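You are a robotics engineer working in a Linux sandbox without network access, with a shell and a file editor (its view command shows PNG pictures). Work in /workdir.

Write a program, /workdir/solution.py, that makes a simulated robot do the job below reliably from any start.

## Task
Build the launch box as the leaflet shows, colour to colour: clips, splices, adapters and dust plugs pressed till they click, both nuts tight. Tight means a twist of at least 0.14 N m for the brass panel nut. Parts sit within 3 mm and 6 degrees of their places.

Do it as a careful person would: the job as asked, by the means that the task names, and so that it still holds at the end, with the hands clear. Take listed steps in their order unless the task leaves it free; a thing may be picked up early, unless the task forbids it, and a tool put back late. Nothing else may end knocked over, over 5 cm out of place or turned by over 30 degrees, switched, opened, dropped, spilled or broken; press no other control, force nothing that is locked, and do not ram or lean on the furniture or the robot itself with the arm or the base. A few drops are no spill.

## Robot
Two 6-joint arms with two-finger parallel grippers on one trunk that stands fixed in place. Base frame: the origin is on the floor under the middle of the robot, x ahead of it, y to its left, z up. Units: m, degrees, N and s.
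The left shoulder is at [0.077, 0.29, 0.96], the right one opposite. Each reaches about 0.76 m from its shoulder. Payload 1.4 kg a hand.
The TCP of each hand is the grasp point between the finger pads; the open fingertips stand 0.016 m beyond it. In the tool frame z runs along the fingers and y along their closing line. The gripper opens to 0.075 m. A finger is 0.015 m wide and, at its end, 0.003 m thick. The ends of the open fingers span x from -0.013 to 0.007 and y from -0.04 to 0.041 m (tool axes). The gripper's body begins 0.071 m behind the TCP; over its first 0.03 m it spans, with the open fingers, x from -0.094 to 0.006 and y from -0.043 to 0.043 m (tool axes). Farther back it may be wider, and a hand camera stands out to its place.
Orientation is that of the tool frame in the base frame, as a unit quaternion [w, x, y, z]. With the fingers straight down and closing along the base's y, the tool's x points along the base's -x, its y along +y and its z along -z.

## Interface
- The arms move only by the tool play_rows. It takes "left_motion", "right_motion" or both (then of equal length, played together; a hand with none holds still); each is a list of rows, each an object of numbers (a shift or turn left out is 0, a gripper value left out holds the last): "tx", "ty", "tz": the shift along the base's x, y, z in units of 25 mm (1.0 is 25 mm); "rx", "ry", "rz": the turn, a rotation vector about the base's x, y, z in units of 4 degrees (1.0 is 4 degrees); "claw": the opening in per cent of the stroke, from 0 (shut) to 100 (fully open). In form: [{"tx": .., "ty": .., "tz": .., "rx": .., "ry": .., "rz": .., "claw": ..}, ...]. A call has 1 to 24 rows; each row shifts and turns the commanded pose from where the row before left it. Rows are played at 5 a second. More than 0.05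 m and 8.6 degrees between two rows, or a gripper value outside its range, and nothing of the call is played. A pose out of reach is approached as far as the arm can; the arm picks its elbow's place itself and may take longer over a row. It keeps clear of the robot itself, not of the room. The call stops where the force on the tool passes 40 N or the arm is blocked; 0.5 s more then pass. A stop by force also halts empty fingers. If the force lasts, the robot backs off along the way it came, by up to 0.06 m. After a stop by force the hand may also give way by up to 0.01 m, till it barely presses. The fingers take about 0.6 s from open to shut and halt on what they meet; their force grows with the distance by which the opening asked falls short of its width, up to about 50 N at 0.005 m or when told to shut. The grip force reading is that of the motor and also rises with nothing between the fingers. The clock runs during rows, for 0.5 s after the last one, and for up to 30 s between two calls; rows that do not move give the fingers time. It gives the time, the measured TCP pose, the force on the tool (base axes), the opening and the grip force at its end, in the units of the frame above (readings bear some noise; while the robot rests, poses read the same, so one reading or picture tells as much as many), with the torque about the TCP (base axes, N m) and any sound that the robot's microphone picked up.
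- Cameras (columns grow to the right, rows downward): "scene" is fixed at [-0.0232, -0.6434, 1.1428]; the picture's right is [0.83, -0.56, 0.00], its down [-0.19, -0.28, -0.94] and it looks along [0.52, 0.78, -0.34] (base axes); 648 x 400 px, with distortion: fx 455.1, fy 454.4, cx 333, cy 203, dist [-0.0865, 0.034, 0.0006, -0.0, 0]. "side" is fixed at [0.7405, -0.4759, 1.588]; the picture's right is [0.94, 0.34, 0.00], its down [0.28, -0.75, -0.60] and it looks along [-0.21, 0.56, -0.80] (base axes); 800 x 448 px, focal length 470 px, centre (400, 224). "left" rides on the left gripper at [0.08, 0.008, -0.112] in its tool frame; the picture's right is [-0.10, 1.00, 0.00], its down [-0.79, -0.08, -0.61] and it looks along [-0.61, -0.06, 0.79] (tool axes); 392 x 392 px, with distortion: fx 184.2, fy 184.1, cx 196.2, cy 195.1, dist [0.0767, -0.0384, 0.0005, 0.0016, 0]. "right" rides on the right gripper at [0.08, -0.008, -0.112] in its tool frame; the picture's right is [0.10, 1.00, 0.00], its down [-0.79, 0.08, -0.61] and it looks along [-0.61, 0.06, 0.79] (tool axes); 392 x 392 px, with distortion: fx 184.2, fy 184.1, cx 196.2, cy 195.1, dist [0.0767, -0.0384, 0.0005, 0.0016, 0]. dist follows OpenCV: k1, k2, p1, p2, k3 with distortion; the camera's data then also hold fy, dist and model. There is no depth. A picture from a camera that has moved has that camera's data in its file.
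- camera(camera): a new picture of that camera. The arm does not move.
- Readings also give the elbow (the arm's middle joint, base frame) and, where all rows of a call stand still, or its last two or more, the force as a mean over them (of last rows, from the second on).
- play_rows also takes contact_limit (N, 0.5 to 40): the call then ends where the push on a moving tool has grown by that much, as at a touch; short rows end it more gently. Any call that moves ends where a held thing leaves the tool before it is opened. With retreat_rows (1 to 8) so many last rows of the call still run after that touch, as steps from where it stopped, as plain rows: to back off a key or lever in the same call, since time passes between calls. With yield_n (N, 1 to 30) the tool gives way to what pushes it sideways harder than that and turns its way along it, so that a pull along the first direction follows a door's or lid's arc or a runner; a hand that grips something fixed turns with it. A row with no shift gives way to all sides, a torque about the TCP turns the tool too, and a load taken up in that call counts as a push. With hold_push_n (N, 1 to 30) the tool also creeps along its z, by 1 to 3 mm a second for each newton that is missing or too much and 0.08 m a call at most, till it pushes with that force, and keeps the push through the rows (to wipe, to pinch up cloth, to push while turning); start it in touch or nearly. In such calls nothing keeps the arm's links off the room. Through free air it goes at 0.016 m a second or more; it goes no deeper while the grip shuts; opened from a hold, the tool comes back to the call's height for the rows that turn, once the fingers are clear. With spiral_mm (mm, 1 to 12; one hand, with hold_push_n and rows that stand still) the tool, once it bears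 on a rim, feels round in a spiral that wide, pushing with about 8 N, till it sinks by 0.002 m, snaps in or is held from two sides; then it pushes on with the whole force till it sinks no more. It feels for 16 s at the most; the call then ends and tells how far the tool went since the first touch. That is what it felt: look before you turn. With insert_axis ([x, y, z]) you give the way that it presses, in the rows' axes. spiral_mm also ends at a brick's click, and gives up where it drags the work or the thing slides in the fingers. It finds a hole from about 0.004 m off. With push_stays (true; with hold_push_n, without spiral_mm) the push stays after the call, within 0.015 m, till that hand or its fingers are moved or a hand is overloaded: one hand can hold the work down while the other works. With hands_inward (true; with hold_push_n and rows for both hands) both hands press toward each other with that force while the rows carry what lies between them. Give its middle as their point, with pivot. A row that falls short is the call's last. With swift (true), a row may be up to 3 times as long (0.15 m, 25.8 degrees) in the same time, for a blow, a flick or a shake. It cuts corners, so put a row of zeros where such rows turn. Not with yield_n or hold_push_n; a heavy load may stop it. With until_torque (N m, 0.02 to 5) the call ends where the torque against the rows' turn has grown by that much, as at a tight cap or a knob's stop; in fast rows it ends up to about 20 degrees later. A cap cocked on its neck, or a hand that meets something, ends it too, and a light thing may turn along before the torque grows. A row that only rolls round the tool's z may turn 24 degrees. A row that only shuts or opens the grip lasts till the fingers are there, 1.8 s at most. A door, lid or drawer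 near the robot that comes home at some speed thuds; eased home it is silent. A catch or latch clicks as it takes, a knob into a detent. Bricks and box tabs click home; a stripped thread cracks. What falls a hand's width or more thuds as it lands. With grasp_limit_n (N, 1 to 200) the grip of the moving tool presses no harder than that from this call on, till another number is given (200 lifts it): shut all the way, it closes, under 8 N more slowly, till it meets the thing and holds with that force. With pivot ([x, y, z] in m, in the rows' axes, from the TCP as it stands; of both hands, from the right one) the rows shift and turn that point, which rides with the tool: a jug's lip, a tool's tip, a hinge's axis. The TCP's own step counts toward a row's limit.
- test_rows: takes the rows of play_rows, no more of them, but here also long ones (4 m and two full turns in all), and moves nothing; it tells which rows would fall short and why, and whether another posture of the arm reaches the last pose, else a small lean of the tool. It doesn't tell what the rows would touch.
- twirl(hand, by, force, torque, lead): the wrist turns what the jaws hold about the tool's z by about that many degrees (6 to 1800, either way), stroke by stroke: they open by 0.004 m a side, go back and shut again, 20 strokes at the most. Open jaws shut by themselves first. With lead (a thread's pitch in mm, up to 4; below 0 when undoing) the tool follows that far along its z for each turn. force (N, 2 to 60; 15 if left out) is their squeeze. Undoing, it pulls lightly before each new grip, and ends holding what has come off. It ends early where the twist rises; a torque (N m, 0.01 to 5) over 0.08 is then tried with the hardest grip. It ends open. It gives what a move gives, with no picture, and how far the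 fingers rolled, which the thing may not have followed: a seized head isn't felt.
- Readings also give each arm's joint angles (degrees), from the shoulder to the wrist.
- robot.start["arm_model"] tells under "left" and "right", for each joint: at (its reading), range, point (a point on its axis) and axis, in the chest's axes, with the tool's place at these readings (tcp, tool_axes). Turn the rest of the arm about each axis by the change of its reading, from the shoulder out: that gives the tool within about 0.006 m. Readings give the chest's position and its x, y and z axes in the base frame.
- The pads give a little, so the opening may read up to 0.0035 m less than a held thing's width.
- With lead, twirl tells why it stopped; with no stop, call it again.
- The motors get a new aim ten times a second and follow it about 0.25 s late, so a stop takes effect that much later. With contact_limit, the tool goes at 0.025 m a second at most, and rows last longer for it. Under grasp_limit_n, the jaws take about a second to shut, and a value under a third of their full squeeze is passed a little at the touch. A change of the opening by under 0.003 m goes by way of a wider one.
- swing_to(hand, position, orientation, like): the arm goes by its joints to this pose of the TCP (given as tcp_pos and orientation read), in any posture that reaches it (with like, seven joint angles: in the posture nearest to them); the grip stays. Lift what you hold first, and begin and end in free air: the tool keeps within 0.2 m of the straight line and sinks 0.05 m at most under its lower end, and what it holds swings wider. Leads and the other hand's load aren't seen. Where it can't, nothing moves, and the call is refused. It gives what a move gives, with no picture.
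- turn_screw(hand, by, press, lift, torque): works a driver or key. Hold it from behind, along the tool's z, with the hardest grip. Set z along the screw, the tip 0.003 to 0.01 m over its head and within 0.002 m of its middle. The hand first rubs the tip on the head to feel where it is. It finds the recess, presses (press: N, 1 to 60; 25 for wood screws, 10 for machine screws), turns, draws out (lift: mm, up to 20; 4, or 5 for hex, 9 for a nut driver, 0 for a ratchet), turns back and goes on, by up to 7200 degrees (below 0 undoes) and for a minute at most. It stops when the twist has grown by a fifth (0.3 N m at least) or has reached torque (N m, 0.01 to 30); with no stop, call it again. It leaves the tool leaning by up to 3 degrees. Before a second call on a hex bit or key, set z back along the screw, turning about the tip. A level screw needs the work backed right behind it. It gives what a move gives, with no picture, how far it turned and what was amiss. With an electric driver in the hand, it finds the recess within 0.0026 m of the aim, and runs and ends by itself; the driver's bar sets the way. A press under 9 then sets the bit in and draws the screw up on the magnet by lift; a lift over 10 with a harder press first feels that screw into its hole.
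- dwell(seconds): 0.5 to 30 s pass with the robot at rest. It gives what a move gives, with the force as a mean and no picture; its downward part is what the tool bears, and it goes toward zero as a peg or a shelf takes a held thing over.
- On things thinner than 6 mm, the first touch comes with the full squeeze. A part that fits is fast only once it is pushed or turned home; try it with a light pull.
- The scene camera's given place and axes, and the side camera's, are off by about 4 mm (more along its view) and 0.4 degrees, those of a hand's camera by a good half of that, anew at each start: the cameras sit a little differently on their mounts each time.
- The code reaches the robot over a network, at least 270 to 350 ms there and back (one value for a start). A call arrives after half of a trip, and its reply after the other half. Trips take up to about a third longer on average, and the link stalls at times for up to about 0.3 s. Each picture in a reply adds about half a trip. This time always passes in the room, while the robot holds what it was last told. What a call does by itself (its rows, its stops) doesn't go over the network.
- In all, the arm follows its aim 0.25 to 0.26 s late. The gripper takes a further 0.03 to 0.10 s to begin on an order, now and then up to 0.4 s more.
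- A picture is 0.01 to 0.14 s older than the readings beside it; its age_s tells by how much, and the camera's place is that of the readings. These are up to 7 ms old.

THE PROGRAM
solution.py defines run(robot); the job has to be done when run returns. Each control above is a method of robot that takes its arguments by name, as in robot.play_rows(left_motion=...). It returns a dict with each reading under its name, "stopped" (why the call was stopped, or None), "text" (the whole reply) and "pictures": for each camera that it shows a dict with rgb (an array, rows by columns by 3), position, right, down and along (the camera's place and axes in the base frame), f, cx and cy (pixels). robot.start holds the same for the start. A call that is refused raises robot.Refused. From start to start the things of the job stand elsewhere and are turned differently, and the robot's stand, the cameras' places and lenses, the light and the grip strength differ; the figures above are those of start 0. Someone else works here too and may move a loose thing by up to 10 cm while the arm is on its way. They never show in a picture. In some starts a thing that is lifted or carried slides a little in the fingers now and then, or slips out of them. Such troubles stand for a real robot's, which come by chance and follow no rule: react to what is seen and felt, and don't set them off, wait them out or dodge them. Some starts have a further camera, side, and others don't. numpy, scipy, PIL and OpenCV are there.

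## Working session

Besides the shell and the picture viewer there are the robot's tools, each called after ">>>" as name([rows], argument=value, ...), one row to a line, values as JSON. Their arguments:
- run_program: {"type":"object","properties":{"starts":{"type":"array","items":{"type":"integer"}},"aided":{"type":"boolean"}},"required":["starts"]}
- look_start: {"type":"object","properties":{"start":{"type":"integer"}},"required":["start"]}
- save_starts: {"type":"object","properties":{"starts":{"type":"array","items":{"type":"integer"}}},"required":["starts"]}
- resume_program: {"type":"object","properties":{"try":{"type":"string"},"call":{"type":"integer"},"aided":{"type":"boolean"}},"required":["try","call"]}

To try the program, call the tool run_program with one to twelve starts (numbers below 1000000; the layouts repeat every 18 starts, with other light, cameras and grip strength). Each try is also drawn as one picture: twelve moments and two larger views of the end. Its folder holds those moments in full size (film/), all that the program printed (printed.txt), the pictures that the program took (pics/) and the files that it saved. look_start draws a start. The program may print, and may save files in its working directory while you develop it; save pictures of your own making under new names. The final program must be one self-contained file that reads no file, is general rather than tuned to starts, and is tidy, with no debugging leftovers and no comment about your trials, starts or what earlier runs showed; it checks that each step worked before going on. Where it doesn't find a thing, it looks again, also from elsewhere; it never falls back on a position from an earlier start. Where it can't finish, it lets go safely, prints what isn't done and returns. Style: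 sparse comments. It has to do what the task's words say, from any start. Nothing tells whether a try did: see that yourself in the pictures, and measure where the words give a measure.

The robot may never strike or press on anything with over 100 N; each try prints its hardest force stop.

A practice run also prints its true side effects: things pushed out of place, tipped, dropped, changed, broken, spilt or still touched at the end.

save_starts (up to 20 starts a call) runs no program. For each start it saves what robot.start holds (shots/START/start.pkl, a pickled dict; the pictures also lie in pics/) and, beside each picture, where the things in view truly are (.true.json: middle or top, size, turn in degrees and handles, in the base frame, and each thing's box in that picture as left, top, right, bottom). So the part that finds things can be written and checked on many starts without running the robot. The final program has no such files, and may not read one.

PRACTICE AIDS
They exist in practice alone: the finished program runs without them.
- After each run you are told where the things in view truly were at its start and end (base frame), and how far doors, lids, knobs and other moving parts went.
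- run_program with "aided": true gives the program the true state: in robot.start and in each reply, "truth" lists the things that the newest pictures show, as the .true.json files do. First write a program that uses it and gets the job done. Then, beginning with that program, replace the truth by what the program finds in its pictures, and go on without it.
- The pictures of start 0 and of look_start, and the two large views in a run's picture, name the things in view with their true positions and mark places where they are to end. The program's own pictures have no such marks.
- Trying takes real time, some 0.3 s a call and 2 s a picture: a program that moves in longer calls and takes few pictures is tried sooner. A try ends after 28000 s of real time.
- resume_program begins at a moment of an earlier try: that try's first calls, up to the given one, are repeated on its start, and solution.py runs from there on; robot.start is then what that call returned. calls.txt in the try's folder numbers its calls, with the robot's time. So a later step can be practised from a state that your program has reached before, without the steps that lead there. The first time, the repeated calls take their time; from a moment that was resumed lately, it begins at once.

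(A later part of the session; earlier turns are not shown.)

```bash
cd /workdir; cat src/g_job.py
```

```text
# ---------------------------------------------------------------- the job

NEWTONS = dict(case=6.0, panel=2.0)
CLOSE_UP, OVERVIEW = (0.18, 0.22, 0.27, 0.32), (0.28, 0.32)
POISE = 7 * MM
FINE = dict(joints=(0, 3, 4, 5), later=(1,))


def tolerances(shift, tilt, yaw):
    return 1 / np.r_[[shift * MM] * 3, rad([tilt, tilt, yaw])]


class Job:
    """The left arm fits all parts; the right one brings those that lie out of its reach."""

    def __init__(self, robot):
        self.rig, self.bench = Rig(), Bench()
        self.left, self.right = Arm(robot, 'left', self.rig), Arm(robot, 'right', self.rig)
        self.active = None
        self.rng = np.random.default_rng(0)

    # ------------------------------------------------------------ moving about and looking

    def park(self, arm):
        rest = READY - FREE[0] * SIGN[arm.side] * rad(50)
        arm.sweep(route(self.bench, arm, arm.tool_at(rest, 0), STROKE), STROKE)

    def travel(self, arm, goal, opening=None):
        if self.active is not arm:
            self.park(self.left if arm is self.right else self.right)
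            self.active = arm
        stops = route(self.bench, arm, goal, max(arm.width, opening or 0))
        sag = (arm.lag - arm.stiction)[:, 0]
        arm.sweep([q + sag for q in stops], opening, 0.03 if arm.load else 0.045)

    def look_at(self, arm, target, distances=CLOSE_UP, unlike=None):
        for T in viewpoints(self.bench, arm, target, distances, unlike):
            self.travel(arm, T, STROKE)
            return arm.look()
        return None

    def arms_for(self, X):
        return sorted((self.left, self.right), key=lambda a: norm(X - a.base) - 0.1 * (a is self.left and norm(X - a.base) < 0.62))

    def scan(self, arm):
        """Views that between them show the arm's side of the table twice."""
        X = CELLS[::4, ::4].reshape(-1, 3)
        X = X[(abs(X[:, 0] - 0.52) < 0.23) & (abs(X[:, 1] - 0.13) < 0.55) & (SIGN[arm.side] * (X[:, 1] - 0.04) < 0)]
        need, near = np.full(len(X), 2), np.exp(-(norm(X[:, None] - X, axis=2) / 0.1) ** 2)
        for _ in range(14):
            gain = (need > 0) * (near @ np.maximum(need, 0))
            if gain.max() < 5:
                return
            target = X[gain.argmax()]
            view = self.look_at(arm, target, OVERVIEW)
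            need[norm(X - target, axis=1) < 0.03] = 0
            if view:
                yield view
                eye, view.hidden = view.T[:3, 3], grown(view.hand, 10)
                need -= view.shows(view.pixel(X), 12) & (norm(X - eye, axis=1) < 0.38) & self.bench.open_to(eye, X, 0.02)

    def calibrate(self, arm, count):
        views, taken = [], 0
        for _ in range(3):
            for T in calibration_poses(arm, self.bench.case.centre, max(count - taken, 2), self.rng):
                self.travel(arm, T, STROKE)
                views.append(arm.look())
                taken += self.bench.calibrate(views[-1])
            if taken >= count - 1:
                return views
        raise Trouble(f'the {arm.side} hand does not see the case well')

    def survey(self):
        bench, views = self.bench, []
        for arm in (self.left, self.right):
            for view in self.scan(arm):
                bench.calibrate(view)
                views.append(view)
            if bench.case.local is not None:
                views += self.calibrate(arm, 7)
        if len(bench.frames) < 2:
            raise Trouble('the case or the panel is not to be seen')
        for view in views:
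            view.arm.locate(view)
        for frame in bench.frames:
            frame.put(self.rig.place(frame.kind))
        bench.chart(views)
        for view in views:
            bench.notice(view)

    def search(self):
        """Looks over the whole table again."""
        self.bench.strays = []
        for arm in (self.left, self.right):
            for view in self.scan(arm):
                for frame in self.bench.frames[1 if self.bench.shut else 0:]:
                    self.bench.track(view, frame, least=200)
                self.bench.notice(view)

    def locate(self, frame):
        for attempt in range(2):
            arm, view = self.arms_for(frame.centre)[0], None
            for _ in range(2):
                view = self.look_at(arm, frame.centre + UP * frame.form.size[2] / 2, (0.22, 0.27, 0.32), view)
                if view and self.bench.track(view, frame) is not None:
                    self.bench.notice(view)
                    return
            self.search()
        raise Trouble(f'the {frame.kind} is not to be seen')

    def inspect(self, part):
        """Takes two close looks at a part and its neighbours; forgets it if it is not there."""
        bench, centre = self.bench, part.centre
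        for arm in self.arms_for(centre):
            first = self.look_at(arm, centre)
            second = first and self.look_at(arm, centre, unlike=first)
            if second:
                for view in (first, second):
                    bench.notice(view)
                if part in bench.parts and bench.identify(part, [first, second]):
                    for other in bench.loose:
                        if not other.known and other.spacing(part.centre) < part.girth + 0.035:
                            bench.identify(other, [first, second])
                    return True
                break
        if part in bench.parts:
            bench.parts.remove(part)
            if second and bench.blob_of(second, part):
                bench.strays.append((part.hue, centre))
        return False

    def find(self, step):
        bench = self.bench
        if step.kind == 'panel':
            self.locate(bench.panel)
            return bench.panel
        for searches in range(3):
            if searches:
                bench.parts = [p for p in bench.parts if p.on or p.hue != step.hue]
                self.search()
            for _ in range(8):
                likely = [p for p in bench.loose if p.hue == step.hue and p.doubt(step.kind) < 4 + 2 * searches]
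                if not likely:
                    break
                part = min(likely, key=lambda p: p.doubt(step.kind) + 3 * norm(p.centre - self.left.base))
                if self.inspect(part) and part.kind == step.kind:
                    return part
        raise Trouble(f'no loose {step.kind} of that colour is to be seen')

    # ------------------------------------------------------------ picking and placing

    def lower(self, arm, goal):
        """From poised to the goal; returns how far above it the hand has stayed."""
        arm.settle(goal, weight=tolerances(0.7, 1.5, 2), tolerance=1.3, tries=3, **FINE)
        for _ in range(3):
            height = arm.tool[2, 3] - goal[2, 3]
            if height > 0.9 * MM:
                arm.dip(height - 0.2 * MM)
        return arm.tool[2, 3] - goal[2, 3]

    def sight(self, arm, thing):
        """Corrects a thing's pose by a new look, which must show it about where it was."""
        before, view = thing.T, arm.look()
        if thing.kind in SHAPE:
            seen = self.bench.refit(view, thing)
        else:
            seen = self.bench.track(view, thing, least=60) is not None
        if not seen or norm(gap(before, thing.T) / np.repeat([0.012, rad(15)], 3)) > 1:
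            if not thing.held:
                self.bench.notice(view)
            raise Trouble(f'the {thing.kind} is not where it was')

    def rise(self, arm, height=0.035):
        arm.glide(shifted(arm.tool, UP * height), free_air=False)

    def take(self, arm, thing, grasp):
        approach = inv(thing.T) @ grasp.tool
        over = thing.hull[:, 2].max() + 0.018 - apply(grasp.tool, [0, 0, TIP])[2]
        self.travel(arm, arm.above(grasp.tool, over) if arm.strain(shifted(grasp.tool, UP * over)) == np.inf
                    else shifted(grasp.tool, UP * over), grasp.opening)
        self.sight(arm, thing)
        goal = thing.T @ approach
        if abs(gap(arm.tool, goal)[:3] @ goal[:3, 1]) > 2.5 * MM:
            arm.glide(shifted(goal, UP * over))
        arm.glide(arm.above(goal, POISE))
        self.sight(arm, thing)
        thing.failed.append(grasp.tool)
        if self.lower(arm, thing.T @ approach) > 3 * MM:
            raise Trouble(f'the fingers do not get down beside the {thing.kind}')
        arm.relax()
        arm.grip(0, grasp_limit_n=35 if thing.kind in SHAPE else 200)
        if arm.width < max(0.5 * grasp.width, grasp.width - 6 * MM):
            raise Trouble(f'the fingers have missed the {thing.kind}')
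        T, closing = thing.T, arm.tool[:3, 1]
        axis = T[:3, :3] @ grasp.grip[1, :3]
        T = turned(T, aligning(axis, closing), apply(arm.tool, [0, 0, TIP])) if not thing.form.lathed else T
        thing.put(shifted(T, closing * (closing @ (arm.tool @ grasp.grip - T)[:3, 3])) if thing.kind in SHAPE else thing.T)
        if thing.kind in SHAPE:
            self.bench.refit(arm.look(), thing)
        else:
            self.bench.track(arm.look(), thing, least=60, search=False)
        thing.local, thing.on, thing.failed = inv(arm.tool) @ thing.T, arm, []
        arm.load, arm.weight, arm.held_width = thing, NEWTONS.get(thing.kind, 0.0), arm.width
        self.rise(arm)
        self.feel(arm)

    def feel(self, arm):
        if arm.width < 0.5 * arm.held_width:
            raise Trouble(f'the {arm.load.kind} has slipped out')

    def release(self, arm, on=None, local=None):
        """Opens the hand and lifts it off; the load stays where it is, or in its seat on a frame."""
        thing = arm.load
        thing.local, thing.on = thing.T if on is None else local, on
        arm.load, arm.weight = None, 0.0
        arm.relax()
        arm.grip(min(arm.width + (0.008 if on else 0.012), STROKE))
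        self.rise(arm)

    def slid(self, arm):
        """Looks whether the held part has moved in the fingers, and allows for it."""
        view, part = arm.look(), arm.load
        before = part.local
        seen = self.bench.refit(view, part, rise=3, turns=[view.tool[:3, 1]])
        moved = gap(before, part.local)
        if seen and norm(moved[:3]) < 1.5 * MM and norm(moved[3:]) < rad(5):
            part.local = before
            return view, False
        return view, True

    def set_down(self, arm, goal):
        bench, thing = self.bench, arm.load
        tool = goal @ inv(thing.local)
        self.travel(arm, shifted(tool, UP * 0.04))
        self.feel(arm)
        bench.notice(self.slid(arm)[0] if thing.kind in SHAPE else arm.look())
        footprint = apply(goal, outline(thing))
        if any(t.spacing(footprint).min() < 4 * MM for t in bench.loose):
            raise Trouble(f'the place for the {thing.kind} is not free')
        tool = shifted(tool, UP * (TABLE - apply(tool @ thing.local, thing.form.hull)[:, 2].min()))
        arm.glide(arm.above(tool, POISE), free_air=not arm.weight)
        if arm.weight:
            arm.weight = 0.0
            arm.glide(tool, free_air=False)
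        self.lower(arm, shifted(tool, -UP * 0.7 * MM))
        self.release(arm)
        if thing.kind in SHAPE:
            if tilt_of(thing.T) < rad(25):
                thing.put(flat(*thing.T[:2, 3], yaw_of(thing.T)))
        else:
            thing.put(flat(*thing.T[:2, 3], yaw_of(thing.T)))

    def make_way(self, thing, grasp):
        """Moves a part that lies on the thing or hinders the grasp; tells whether there was one."""
        riders = [p for p in self.bench.loose if p is not thing and p.known and p.lift > thing.lift + 4 * MM
                  and clearance(p.centre[None] - UP * (p.centre[2] - TABLE - p.lift), thing, 0.01) < 6 * MM]
        other = riders[0] if riders else grasp.blocker
        if other and self.inspect(other):
            self.shift(other, aside=True, patient=False)
        return other is not None

    def shift(self, thing, aside=False, patient=True):
        """Sets a thing down where the left arm can work with it; a patient shift first clears the way."""
        bench = self.bench
        holds = [(arm, g) for arm in (self.left, self.right) for g in grasps(bench, arm, thing, 40)]
        move = transfer(bench, self.left, holds, thing, self.rng, aside)
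        if patient and self.make_way(thing, move.grasp):
            return
        if thing.kind not in SHAPE:
            approach = inv(thing.T) @ move.grasp.tool
            self.clear(Thing('place', T=move.goal, form=thing.form), thing)
            move = move._replace(grasp=move.grasp._replace(tool=thing.T @ approach))
        self.take(move.arm, thing, move.grasp)
        self.set_down(move.arm, move.goal)

    def clear(self, place, owner):
        bench = self.bench
        bench.fixtures.append(place)
        try:
            for _ in range(12):
                blocking = [t for t in bench.loose + [bench.panel] if t is not owner
                            and place.spacing(apply(t.T, outline(t))).min() < 0.012]
                if not blocking:
                    return
                if blocking[0] is bench.panel:
                    self.locate(bench.panel)
                if blocking[0] is bench.panel or self.inspect(blocking[0]):
                    self.shift(blocking[0], aside=True)
            raise Trouble(f'no place can be cleared for the {owner.kind}')
        finally:
            bench.fixtures.remove(place)

    def case_at_hand(self):
        seats = apply(self.bench.case.T, [s.seat[:3, 3] for s in STEPS])
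        reach = norm((seats - self.left.base)[:, :2], axis=1)
        return reach.min() > 0.325 and reach.max() < 0.465

    def bring_case(self):
        bench = self.bench
        for _ in range(3):
            self.locate(bench.case)
            if self.case_at_hand():
                for frame in bench.frames:
                    self.rig.reset(frame.kind, frame.T)
                for view in self.calibrate(self.left, 5):
                    bench.notice(view)
                return
            self.shift(bench.case)
        raise Trouble('the case does not get within reach')

    def fetch(self, step):
        """Gets the step's part into the left hand, held so that it can go into its seat."""
        bench, arm = self.bench, self.left
        for _ in range(7):
            thing = self.find(step)
            grasp = direct(bench, arm, thing, step)
            if grasp is None:
                self.shift(thing)
            elif not self.make_way(thing, grasp):
                if thing is bench.panel:
                    self.travel(arm, shifted(bench.case.T @ step.seat @ inv(grasp.grip), UP * 0.035), STROKE)
                    self.seat_frame(bench.case)
                return self.take(arm, thing, grasp)
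        raise Trouble(f'the {step.kind} does not get within reach')

    # ------------------------------------------------------------ fitting

    def seat_frame(self, frame, view=None):
        """The pose of case or panel as the left hand sees it from where it is."""
        arm = self.left
        if arm.load is self.bench.panel:
            M, score, _ = self.bench.spot(view or arm.look(), arm.load, [3 * MM] * 3 + [rad(3)] * 3, 60, False)
            if score < 0.58:
                raise Trouble('the panel has moved in the fingers')
            arm.load.local = arm.mount() @ M
            return frame.T
        before = frame.T
        F = self.bench.track(view or arm.look(), frame, least=60)
        if F is None or norm(gap(before, F) / np.repeat([0.02, rad(12)], 3)) > 1:
            raise Trouble(f'the {frame.kind} is not where it was')
        return F

    def fit(self, step):
        """Feels for the seat with light touches, guided by the camera, and sends the part home."""
        arm, frame = self.left, getattr(self.bench, step.frame)
        thing, entry = arm.load, ENTRY[step.kind] * MM
        seat = seating(self.bench, arm, step, thing.local, arm.width)[1]
        if seat is None:
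            raise Trouble(f'the seat of the {step.kind} is out of reach')
        mouth = shifted(seat, UP * entry)
        over = max(0.02, TABLE + 0.064 - (frame.T @ mouth)[2, 3])
        self.travel(arm, shifted(frame.T @ mouth, UP * over) @ inv(thing.local))
        self.feel(arm)
        view, slid = self.slid(arm) if thing.kind in SHAPE else (None, False)
        if slid:
            raise Trouble(f'the {step.kind} has moved in the fingers')
        F = self.seat_frame(frame, view)
        if over > 0.025:
            arm.glide(shifted(F @ mouth, UP * over) @ inv(thing.local))
        weight = tolerances(0.35, *((1.0, 0.25) if thing.kind == 'panel' else (1.3, 15 if thing.form.lathed else 1.2)))
        touches, clicks, poised = [], arm.clicks, False
        for _ in range(14):
            tried = [(T @ thing.local - mouth)[:2, 3] / MM for T in touches]
            aim = shifted(mouth, np.r_[next_offset(tried, PLAY[step.kind]), 0] * MM)
            if not poised:
                arm.glide(arm.above(F @ aim @ inv(thing.local), POISE))
                F = self.seat_frame(frame)
            arm.settle(F @ aim, thing.local, weight, 1.0, 4, **FINE)
            arm.dip(thing.T[2, 3] - (F @ aim)[2, 3] + (0.012 if arm.weight else 0.007), thing.local)
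            F = self.seat_frame(frame)
            touches.append(inv(F) @ arm.tool)
            sunk = (mouth - touches[-1] @ thing.local)[2, 3]
            self.touched(step, aim, mouth, touches, sunk)
            if self.send_home(step, F @ seat, sunk, len(touches), clicks):
                return self.release(arm, frame, seat) if step.kind != 'nut' else self.tighten(frame, seat)
            self.feel(arm)
            poised = self.back_off(F @ mouth)
            if abs(sunk) < 2.5 * MM and len(touches) == 1 and thing.kind in SHAPE and thing.kind != 'splice':
                ray = unit(thing.local[:3, 3] - arm.camera[:3, 3])
                thing.local = shifted(thing.local, -0.7 * sunk * ray / ray[2])
        raise Trouble(f'the {step.kind} does not go in')

    def touched(self, *a):
        pass

    def back_off(self, mouth):
        """Lifts the part off its seat; tells whether it is still poised over it."""
        arm = self.left
        for _ in range(3):
            height = arm.load.T[2, 3] - mouth[2, 3]
            if height < 3.5 * MM:
                arm.dip(height - 0.8 * POISE, arm.load.local)
        return norm(arm.correction(mouth, arm.load.local, tolerances(1, 1, 90), (), (1,))[1] / [4 * MM, 4 * MM, 1, 0.04, 0.04, 9]) < 1

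    def holds_fast(self):
        """Tries the held part with a light pull."""
        arm = self.left
        arm.relax()
        before = arm.tool[2, 3]
        arm.dip(-6 * MM, arm.load.local)
        fast = arm.tool[2, 3] - before < 2.5 * MM
        if fast:
            arm.relax()
        return fast

    def send_home(self, step, seat, sunk, touches, clicks):
        arm, thing = self.left, self.left.load

        def short():
            return thing.T[2, 3] - seat[2, 3]

        if step.kind == 'nut':
            start = shifted(arm.tool, -UP * 4 * MM)
            axis = thing.T[:3, 3]
            arm.roll(start, -STROKE_ANGLE, axis)
            if self.holds_fast():
                return True
            arm.roll(shifted(turned(start, -UP * STROKE_ANGLE, axis), UP * 0.014), STROKE_ANGLE, axis)
            return False
        if step.kind in ('spool', 'panel'):
            if sunk > 2.5 * MM:
                arm.weight = 0.0
                arm.glide(shifted(arm.tool, -UP * short()), free_air=False)
                arm.weight = NEWTONS.get(step.kind, 0.0)
            return short() < (2 * MM if step.kind == 'panel' else 0.012)
        if sunk > 2 * MM or step.kind in ('clip', 'splice') and (touches < 5 or sunk > MM):
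            for force in (15, 25):
                if arm.clicks == clicks and (force == 15 or short() < 0.6 * ENTRY[step.kind] * MM + MM):
                    arm.push(force)
            arm.relax()
            return arm.clicks > clicks or short() < 2.5 * MM and self.holds_fast()
        return arm.clicks > clicks

    def tighten(self, frame, seat):
        """Runs the started nut down, stroke by stroke, till two strokes in a row meet a firm twist."""
        arm, nut = self.left, self.left.load
        F, tool = frame.T, arm.tool
        nut.local, nut.on, arm.load = shifted(seat, UP * 3 * MM), frame, None
        firm, yaw, angle = 0, bearing(-tool[:3, 0]) + STROKE_ANGLE, STROKE_ANGLE
        try:
            for _ in range(24):
                axis = (F @ seat)[:3, 3]
                start = hand_at(axis + UP * 8 * MM, yaw, 0)
                arm.relax()
                arm.grip(0.036)
                angle = (yaw - bearing(-arm.tool[:3, 0]) + 0.5) % (2 * np.pi) - 0.5
                arm.roll(turned(start, -UP * angle, axis), angle, axis, pace=0.12, swift=True)
                F = self.bench.track(arm.look(), frame, least=60, search=False)
                F = frame.T if F is None else F
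                axis = (F @ seat)[:3, 3]
                start = hand_at(axis + UP * 8 * MM, yaw, 0)
                arm.settle(start, weight=tolerances(1, 2, 10), tries=2)
                arm.relax()
                arm.grip(0, grasp_limit_n=30)
                if arm.width < 0.016:
                    self.bench.parts.remove(nut)
                    raise Trouble('the nut has come off its stud')
                stop = arm.roll(start, -(rad(50) if firm else STROKE_ANGLE), axis, until_torque=0.18)
                firm = firm + 1 if stop or arm.peak_twist > 0.22 else 0
                if firm == 2:
                    nut.local = seat
                    return
            raise Trouble('the nut does not get tight')
        finally:
            arm.relax()
            arm.grip(0.036)
            self.rise(arm)

    def check_panel(self):
        bench, view = self.bench, self.left.look()
        M, score, _ = bench.spot(view, bench.panel, [5 * MM] * 3 + [rad(3)] * 3, 60, False)
        T = view.T @ M
        if score > 0.58 and apply(T, outline(bench.panel))[:, 2].max() > TABLE + (LEDGE + 4) * MM:
            bench.panel.on, bench.panel.local = None, flat(*T[:2, 3], yaw_of(T), T[2, 3])
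            raise Trouble('the panel is not down on its ledges')

    # ------------------------------------------------------------ the whole

    def do(self, step):
        if not self.bench.shut and not self.case_at_hand():
            self.bring_case()
        self.fetch(step)
        self.fit(step)
        if step.kind == 'panel':
            self.check_panel()

    def recover(self):
        """Frees both hands, setting down what they hold."""
        for arm in (self.left, self.right):
            thing = arm.load
            if thing:
                arm.grip(0)
                if arm.width < 0.5 * arm.held_width:
                    thing.local, thing.on = flat(*thing.T[:2, 3], yaw_of(thing.T)), None
                    arm.load, arm.weight = None, 0.0
                else:
                    self.rise(arm)
                    tool = arm.tool
                    grasp = Grasp(0, tool, thing.local, arm.width + 0.012, arm.width, None)
                    self.set_down(arm, transfer(self.bench, self.left, [(arm, grasp)], thing, self.rng).goal)
            if arm.tool[2, 3] < TABLE + 0.11:
                arm.relax()
                arm.grip(min(max(arm.width + 0.008, 0.02), STROKE))
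                self.rise(arm)

    def persist(self, action, *arguments):
        for tries_left in range(7, -1, -1):
            try:
                self.recover() if tries_left < 7 else None
                return action(*arguments)
            except Trouble as trouble:
                print(f'Trying again: {trouble}.' if tries_left else f'Giving up: {trouble}.')
                if not tries_left:
                    raise

    def build(self):
        todo = list(STEPS)
        try:
            self.persist(self.survey)
            self.persist(self.bring_case)
            while todo:
                self.persist(self.do, todo[0])
                todo.pop(0)
        except Trouble:
            print('Not done:', ', '.join(step.name for step in todo))
        for arm in (self.left, self.right):
            self.park(arm)


def run(robot):
    Job(robot).build()
```

```bash
cd /workdir; cat tmp/dev.py tmp/fake.py tmp/truth.py; ls tmp src
```

```text
# ---- development wrapper
import pickle, time, os, sys, traceback
np.set_printoptions(precision=2, suppress=True, linewidth=200)
deg = np.degrees
LOG = []
def note(r):
    return [l for l in r['text'].split('\n') if l and not l.startswith(('time:', 'left_', 'right_', 'chest', 'left joints', 'right joints', 'stopped'))]
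class Spy:
    def __init__(s, robot): s.r = robot; s.start = robot.start; s.n = 0; s.truth = robot.start.get('truth'); s.tag = ''; s.Refused = robot.Refused; s.t = 0
    def __getattr__(s, name):
        if name.startswith('_'): raise AttributeError(name)
        def call(**kw):
            r = getattr(s.r, name)(**kw); s.n += 1
            if name == 'camera': s.pic = r['pictures'][kw['camera']]; s.truth = r.get('truth')
            else:
                s.t = r['time']
                if note(r) or r['stopped']: print('  !', s.n, name, r['stopped'], str(note(r))[:150])
            return r
        return call
_look = Arm.look
def look(a):
    v = _look(a); r = a.robot
    if hasattr(r, 'pic'):
        v.index = len(LOG); LOG.append(dict(kind='cam', tag='%s %s' % (r.tag, sys._getframe(1).f_code.co_name), h=a.side, pic=r.pic, truth=r.truth, T=v.T, tool=v.tool, q=v.q, lash=v.lash, width=v.width, n=r.n, t=r.t))
    return v
Arm.look = look
"""Kinematic stand-in for logic tests: python3 tmp/fake.py START [seed]"""
import sys, pickle, time, importlib.util, os
import numpy as np, cv2
sys.path.insert(0, '/workdir/tmp')
from truth import truth
spec = importlib.util.spec_from_file_location('S', os.environ.get('SOL', '/workdir/solution.py')); S = importlib.util.module_from_spec(spec); sys.modules['S'] = S; spec.loader.exec_module(S)
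from S import pose, rot, rot_x, rot_y, rot_z, inv, apply, forward, inverse, rad, norm, unit, UP, MM, TABLE, SIGN, flat, Rotation, shifted, tilt_of, yaw_of, wrap
KIND = {'plug': 'plug', 'adapter': 'adapter', 'nut': 'nut', 'clip': 'clip', 'splice': 'splice', 'spool': 'spool', 'case': 'case', 'panel': 'panel'}
COL = dict(nut='brass', clip='red', splice='purple')
WIDTH = dict(spool=55, clip=23, nut=20.7)
class Th:
    def __init__(s, kind, colour, T, form=None):
        s.kind, s.colour, s.local, s.on = kind, colour, T, None; s.form = form or (S.Solids(S.case_solids()) if kind == 'case' else S.Solids(S.panel_solids()) if kind == 'panel' else S.SHAPE[kind]); s.fast = False; s.turn = 0
    @property
    def T(s): return s.local if s.on is None else s.on.T @ s.local
class FArm:
    def __init__(s, side, q, rng):
        s.side, s.q, s.aim, s.w, s.held = side, q.copy(), q.copy(), .075, None; s.off = rng.normal(0, 1, 6) * rad([.4, .5, .6, 2, 1, 2]); s.cmd = forward(side, q); s.tz = 0
    @property
    def T(s): return forward(s.side, s.q + s.off)
class Fake:
    class Refused(Exception): pass
    def __init__(s, n, seed=0):
        s.rng = rng = np.random.default_rng(n * 100 + seed); st = pickle.load(open(f'/workdir/shots/{n % 18}/start.pkl', 'rb')); s.t = 0; s.pics = 0; s.heard = ''
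        s.things = []
        for t in truth(n % 18):
            kind = KIND.get(t['name'].split()[-1])
            if not kind: continue
            th = Th(kind, COL.get(kind, t['name'].split()[0]), None); R = rot_z(rad(t['yaw'])); c = np.array(t['centre'])
            if t['tilt'] > 60 and kind in ('adapter', 'plug', 'nut'): R = R @ th.form.sides()[0]
            th.local = pose(R, np.r_[c[:2], TABLE - (th.form.hull @ R.T)[:, 2].min()] - (R @ th.form.middle) * [1, 1, 0]); s.things.append(th)
        s.case, s.panel = [next(t for t in s.things if t.kind == k) for k in ('case', 'panel')]
        for kind, colour in (('adapter', 'teal'), ('plug', 'teal'), ('tray', 'white')):
            if any(t.kind == kind and t.colour == colour for t in s.things): continue
            while True:
                p = np.array([rng.uniform(.36, .66), rng.uniform(-.38, .1), TABLE])
                if min(t.form.distances(apply(inv(t.T), p[None]))[0] for t in s.things) > (.08 if kind == 'tray' else .05): break
            s.things.append(Th(kind, colour, flat(p[0], p[1], rng.uniform(-3, 3)), S.Solids([S.box(0, 0, 0, 6, 70, 70, 'white')]) if kind == 'tray' else None))
        s.arms = {}; s.cam = {}; s.pic0 = st['pictures']
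        for h in ('left', 'right'):
            j, e = st[h + '_joint angles'], SIGN[h]; q = rad([e * j[0], j[1], j[3], j[4], e * (j[5] - 90), e * j[6]]); s.arms[h] = FArm(h, q, rng); s.cam[h] = inv(forward(h, q)) @ S.View(st['pictures'][h]).T
        v = S.View(st['pictures']['left']); s.rays = {h: S.View(st['pictures'][h]).rays(np.stack(np.meshgrid(np.arange(392), np.arange(392)), -1).reshape(-1, 2)) for h in s.arms}
        s.start = s.reply(); s.start['pictures'] = st['pictures']; s.events = []
    def reply(s, stopped=None):
        r = dict(stopped=stopped, text=s.heard, time=s.t); s.heard = ''
        for h, a in s.arms.items():
            T = forward(h, a.q); *xyz, w = Rotation.from_matrix(T[:3, :3]).as_quat(); d = np.degrees(a.q); e = SIGN[h]
            r.update({h + '_tcp_pos': T[:3, 3].round(4).tolist(), h + '_orientation': np.round([w, *xyz], 3).tolist(), h + '_force': [0, 0, 0], h + '_torque': [0, 0, a.tz], h + '_grip_width': round(a.w, 4), h + '_grip_force': 0,
                      h + '_joint angles': np.round([e * d[0], d[1], 0, d[2], d[3], 90 + e * d[4], e * d[5]], 1).tolist()})
        return r
    def seats(s, th):
        k = th.kind
        if k in ('spool', 'clip'): return [(s.case, flat(x * MM, y * MM, 0, z * MM), e * MM, t * MM) for c, (x, y) in S.HUBS.items() for z, e, t in [(4, 23.2, 2) if k == 'spool' else (30.5, 7.8, 1.1)]]
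        if k == 'splice': return [(s.case, flat(x * MM, y * MM, 0, .0165), .003, .0019) for x, y in S.CRADLES]
        if k == 'panel': return [(s.case, flat(0, 0, 0, .05), .008, .0012)]
        if k == 'nut': return [(s.case, flat(x * MM, y * MM, 0, .0525), .0055, .0015) for x, y in S.STUDS]
        if k in ('adapter', 'plug'): return [(s.panel, flat(x * MM, y * MM, 0, z * MM), e * MM, .001) for x, y in S.PORTS.values() for z, e in [(-9, 11) if k == 'adapter' else (9, 7.6)]]
        return []
    def support(s, th, T, pushed=False):
        """height by which th at T must rise; the seat it is in"""
        for f, L, entry, tol in s.seats(th):
            D = inv(f.T @ L) @ T; d = norm(D[:2, 3]); yaw = 0 if th.kind in ('spool', 'clip', 'nut') else abs(wrap(yaw_of(D), 2 * np.pi if th.kind == 'panel' else np.pi))
            if d < .008 and D[2, 3] < entry + .02:
                inside = getattr(th, 'inside', False) and D[2, 3] < entry
                if inside or d < tol and yaw < rad(.8 if th.kind == 'panel' else 5) and tilt_of(D) < rad(7):
                    stop = 0 if pushed or th.fast or th.kind in ('spool', 'panel') else .002
                    if th.kind == 'nut': stop = .005 - th.turn / 360 * MM
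                    th.inside = D[2, 3] < entry - .0003
                    return stop - D[2, 3], (f, L)
                return entry - D[2, 3], None
        th.inside = False
        return TABLE - apply(T, th.form.hull)[:, 2].min(), None
    def step(s, a, aim, pushed=False):
        a.aim = aim; fr = S.FRICTION; off = -rad([0, .2, 0, .05, 0, 0]); q0 = a.q.copy(); q = np.clip(a.q, aim - off - fr, aim - off + fr)
        q = q + (q != a.q) * s.rng.normal(0, 1, 6) * S.SCATTER * .7; a.q = q
        th = a.held
        if th:
            if th.kind == 'nut' and th.inside_flag:
                dz = -np.degrees(wrap(yaw_of(a.T) - yaw_of(forward(a.side, q0 + a.off)))); th.turn = min(1830, th.turn + dz); a.tz = .33 if th.turn >= 1830 else .05
                if th.turn > 200: th.fast = True
            if th.fast:
                D = th.T[2, 3] - (a.T @ a.grip)[2, 3]
                if th.kind != 'nut' or D < 0: a.q[1] += D / S.tool_jacobian(a.side, a.q)[2, 1]
                if th.kind == 'nut': th.local[2, 3] = .0575 - th.turn / 360 * MM
                return
            for _ in range(2):
                up, seat = s.support(th, a.T @ a.grip, pushed)
                if up > 0: a.q[1] += up / S.tool_jacobian(a.side, a.q)[2, 1]
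            th.on = None; th.local = a.T @ a.grip; th.inside_flag = bool(seat) and th.inside
            if seat and th.inside and (pushed and up > -1e-4 and th.kind not in ('spool', 'panel', 'nut') or th.kind == 'nut' and th.turn > 200): s.fit(th, seat); s.heard = 'heard: snap' * (th.kind != 'nut')
        X = apply(a.T, S.hand_points(a.w)[::2])
        if X[:, 2].min() < TABLE - .001: s.event('hand in table %.1f' % ((TABLE - X[:, 2].min()) * 1e3))
        for t in s.things:
            if t is not th:
                Y = apply(inv(t.T), X); Y = Y[norm(Y - t.form.middle, axis=1) < t.form.radius]
                if len(Y) and t.form.distances(Y).min() < -.001: s.event(f'hand in {t.colour} {t.kind}')
    def event(s, e):
        if not s.events or s.events[-1] != e: print('   [fake] %.0f' % s.t, e)
        s.events.append(e)
    def fit(s, th, seat):
        f, L = seat; th.on = f; th.local = L @ pose(rot_z(yaw_of(inv(f.T) @ th.T) * 0 if th.kind != 'splice' else 0)); th.fast = th.kind not in ('spool', 'panel'); s.event(f'fitted {th.colour} {th.kind}')
    def claw(s, a, w):
        if a.held and w > a.w + .001:
            th = a.held; a.held = None; a.tz = 0
            if not th.fast:
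                up, seat = s.support(th, th.T)
                if seat and (th.kind in ('spool', 'panel')): s.fit(th, seat)
                elif seat: T = th.T; th.on = seat[0]; th.local = seat[1] @ pose(p=UP * (.005 - th.turn / 360 * MM if th.kind == 'nut' else .002))
                else:
                    T = th.T
                    if -up > .006: s.event(f'dropped {th.kind} from {-up * 1e3:.0f}')
                    Rs = [np.eye(3)] + (th.form.sides() if th.kind in S.SHAPE else []) + [rot_x(np.pi)]; Rs += [R @ rot_z(np.pi) for R in Rs]
                    R0 = max(Rs, key=lambda R: R[2] @ T[2, :3]) if not (th.kind in S.SHAPE and th.form.lathed and 50 < np.degrees(tilt_of(T)) < 130) else T[:3, :3]
                    R = rot(S.aligning(T[:3, :3] @ R0[2], UP)) @ T[:3, :3]; c = apply(T, th.form.middle); th.local = pose(R, c - R @ th.form.middle); th.local[2, 3] += TABLE - apply(th.local, th.form.hull)[:, 2].min()
        if a.held: return
        if w < a.w:
            best = None
            pad = np.array([(x, y, z) for x in (-.004, 0, .004) for z in (.004, .009, .0145) for y in np.linspace(-a.w / 2, a.w / 2, 120)])
            for th in s.things:
                hit = th.form.distances(apply(inv(th.T) @ a.T, pad)) < 0
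                if hit.any() and (best is None or th.form.radius < best[0].form.radius): best = th, pad[hit, 1].min(), pad[hit, 1].max()
            if best and best[2] - best[1] > w:
                th, lo, hi = best; a.w = hi - lo; a.held = th; a.grip = shifted(inv(a.T) @ th.T, [0, -(lo + hi) / 2, 0]); th.inside_flag = th.on is not None; th.inside = th.on is not None; return
        a.w = w
    def play_rows(s, left_motion=None, right_motion=None, swift=False, hold_push_n=None, until_torque=None, **kw):
        a, rows = (s.arms['left'], left_motion) if left_motion else (s.arms['right'], right_motion); s.t += .85 + .2 * len(rows); assert len(rows) <= 24
        for r in rows:
            d = np.array([r.get(k, 0) for k in ('tx', 'ty', 'tz', 'rx', 'ry', 'rz')]) * np.repeat([.025, rad(4)], 3); k = 3 if swift else 1
            if norm(d[:3]) > .05 * k or norm(d[3:]) > rad(8.6) * k: raise s.Refused('row too long')
        for r in rows:
            d = np.array([r.get(k, 0) for k in ('tx', 'ty', 'tz', 'rx', 'ry', 'rz')]) * np.repeat([.025, rad(4)], 3); a.cmd = pose(rot(d[3:]) @ a.cmd[:3, :3], a.cmd[:3, 3] + d[:3])
            if 'claw' in r: s.claw(a, r['claw'] / 100 * .075)
            q = inverse(a.side, a.cmd)
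            if S.slack(q) < -.01: s.heard = 'out of reach'; return s.reply()
            s.step(a, q)
            if until_torque and a.tz > .3 and not getattr(a, 'tight', 0): a.tight = 1; return s.reply('torque')
        a.tight = 0
        if hold_push_n:
            for _ in range(12): a.cmd = shifted(a.cmd, -UP * .002); s.step(a, inverse(a.side, a.cmd), True)
        return s.reply()
    def swing_to(s, hand, position, orientation, like):
        a = s.arms[hand]; w, *xyz = orientation; a.cmd = pose(Rotation.from_quat([*xyz, w]).as_matrix(), position); s.t += 1.5; q = inverse(hand, a.cmd)
        if q is None: raise s.Refused('no')
        for x in np.linspace(a.aim, q, 5)[1:]: s.step(a, x)
        return s.reply()
    def dwell(s, seconds): s.t += seconds; return s.reply()
    def camera(s, camera):
        a = s.arms[camera]; C = a.T @ s.cam[camera]; eye = C[:3, 3]; rays = s.rays[camera] @ C[:3, :3].T; s.t += .55; s.pics += 1
        depth = np.where(rays[:, 2] < -1e-3, (TABLE - eye[2]) / np.minimum(rays[:, 2], -1e-3), 9); X = eye + rays * depth[:, None]
        on = (X[:, 0] > .3) & (X[:, 0] < .9) & (abs(X[:, 1] - .12) < .62); img = np.where(on[:, None], np.array(S.RGB['table'], float), np.array([70., 90, 130])); depth[~on] = 9
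        for th in s.things:
            T = th.T; c = apply(T, th.form.middle) - eye; i = np.flatnonzero(c @ c - (rays @ c) ** 2 < th.form.radius ** 2)
            if not len(i): continue
            e, r = apply(inv(T), eye), rays[i] @ T[:3, :3]; d, k = th.form.cast(e, r); m = d < depth[i]; i, d, k, r = i[m], d[m], k[m], r[m]
            col = np.array([S.RGB.get(x[3]) or dict(dark=np.array(S.RGB.get(th.colour, (0, 0, 0))) * .35, light=(200, 200, 205)).get(x[3], S.RGB.get(th.colour)) if x[3] != 'none' else (60, 60, 62) for x in th.form.solids], float)
            P = (e + r * d[:, None] - th.form.mid[k]) / th.form.half[k]; n = np.where(abs(P) > .9999, np.sign(P), 0); side = th.form.round[k] & (n[:, 2] == 0); n[side, :2] = P[side, :2]
            img[i] = col[k] * (.6 + .42 * (n @ T[2, :3]).clip(0, 1) ** 2)[:, None]; depth[i] = d
        img = img.reshape(392, 392, 3); pic = dict(s.pic0[camera]); R = forward(camera, a.q) @ s.cam[camera]
        pic.update(position=R[:3, 3].round(4), right=R[:3, 0].round(4), down=R[:3, 1].round(4), along=R[:3, 2].round(4)); v = S.View.__new__(S.View); v.f = np.array([pic['f'], pic['fy']]); v.c = np.array([pic['cx'], pic['cy']]); v.k = pic['dist']; v.T = C; v.hidden = np.zeros((392, 392), bool)
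        img[v.covered([apply(a.T, X) for X in S.hand_pieces(a.w + .001)])] = 40
        pic['rgb'] = np.uint8(np.clip(cv2.GaussianBlur(img, (5, 5), .8) + s.rng.normal(0, 1.5, img.shape), 0, 255)); s.last = pic['rgb']
        return dict(pictures={camera: pic})
if __name__ == '__main__':
    n = int(sys.argv[1]); os.makedirs(f'/tmp/fake{n}', exist_ok=True); os.chdir(f'/tmp/fake{n}'); r = Fake(n, int(sys.argv[2]) if len(sys.argv) > 2 else 0); t0 = time.time()
    try: S.run(r)
    finally:
        print('FAKE', n, 'sim %.0f' % r.t, 'real %.0f' % (time.time() - t0), 'pics', r.pics, 'fitted', sum(t.on is not None for t in r.things), 'tight', [t.turn >= 1830 for t in r.things if t.kind == 'nut'], 'hits', sorted({e for e in r.events if not e.startswith('fitted') and 'table' not in e}))
import json,glob,sys
def truth(s):
    out=[]
    for f in sorted(glob.glob(f'/workdir/shots/{s}/pics/*.true.json')):
        for t in json.load(open(f))['things']:
            if not any(o['name']==t['name'] and o['centre']==t['centre'] for o in out): out.append(t)
    return out
if __name__=='__main__':
    for s in range(18):
        T=truth(s)
        print('START',s,len(T))
        for t in sorted(T,key=lambda t:t['name']):
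            print('   ',t['name'],t['centre'],t['size'],t['yaw'],t['tilt'],{k:v for k,v in t.items() if k not in('name','centre','size','yaw','tilt','box','foot_top_z')})
src:
a_geom.py
b_vision.py
c_arm.py
d_world.py
e_plan.py
g_job.py

tmp:
a.png
b.png
bundle.py
cal.pkl
casepar.pkl
cls.py
crop.py
dev.py
dims.py
fake.py
held.py
lay.py
mont.py
ov.py
p1.py
p10.py
p11.py
p2.py
p3.py
p4.py
p5.py
p6.py
p7.py
p8.py
p9.py
plib.py
q.py
replay.py
show.py
side0.png
side1.png
side2.png
sight.pkl
t10.py
t10b.py
t11.py
t12.py
t13.py
t14.py
t15.py
t16.py
t2.py
t20.py
t21.py
t22.py
t23.py
t24.py
t25.py
t26.py
t3.py
t4.py
t5.py
t6.py
t7.py
t8.py
t9.py
truth.py
x2.py
x3.py
```

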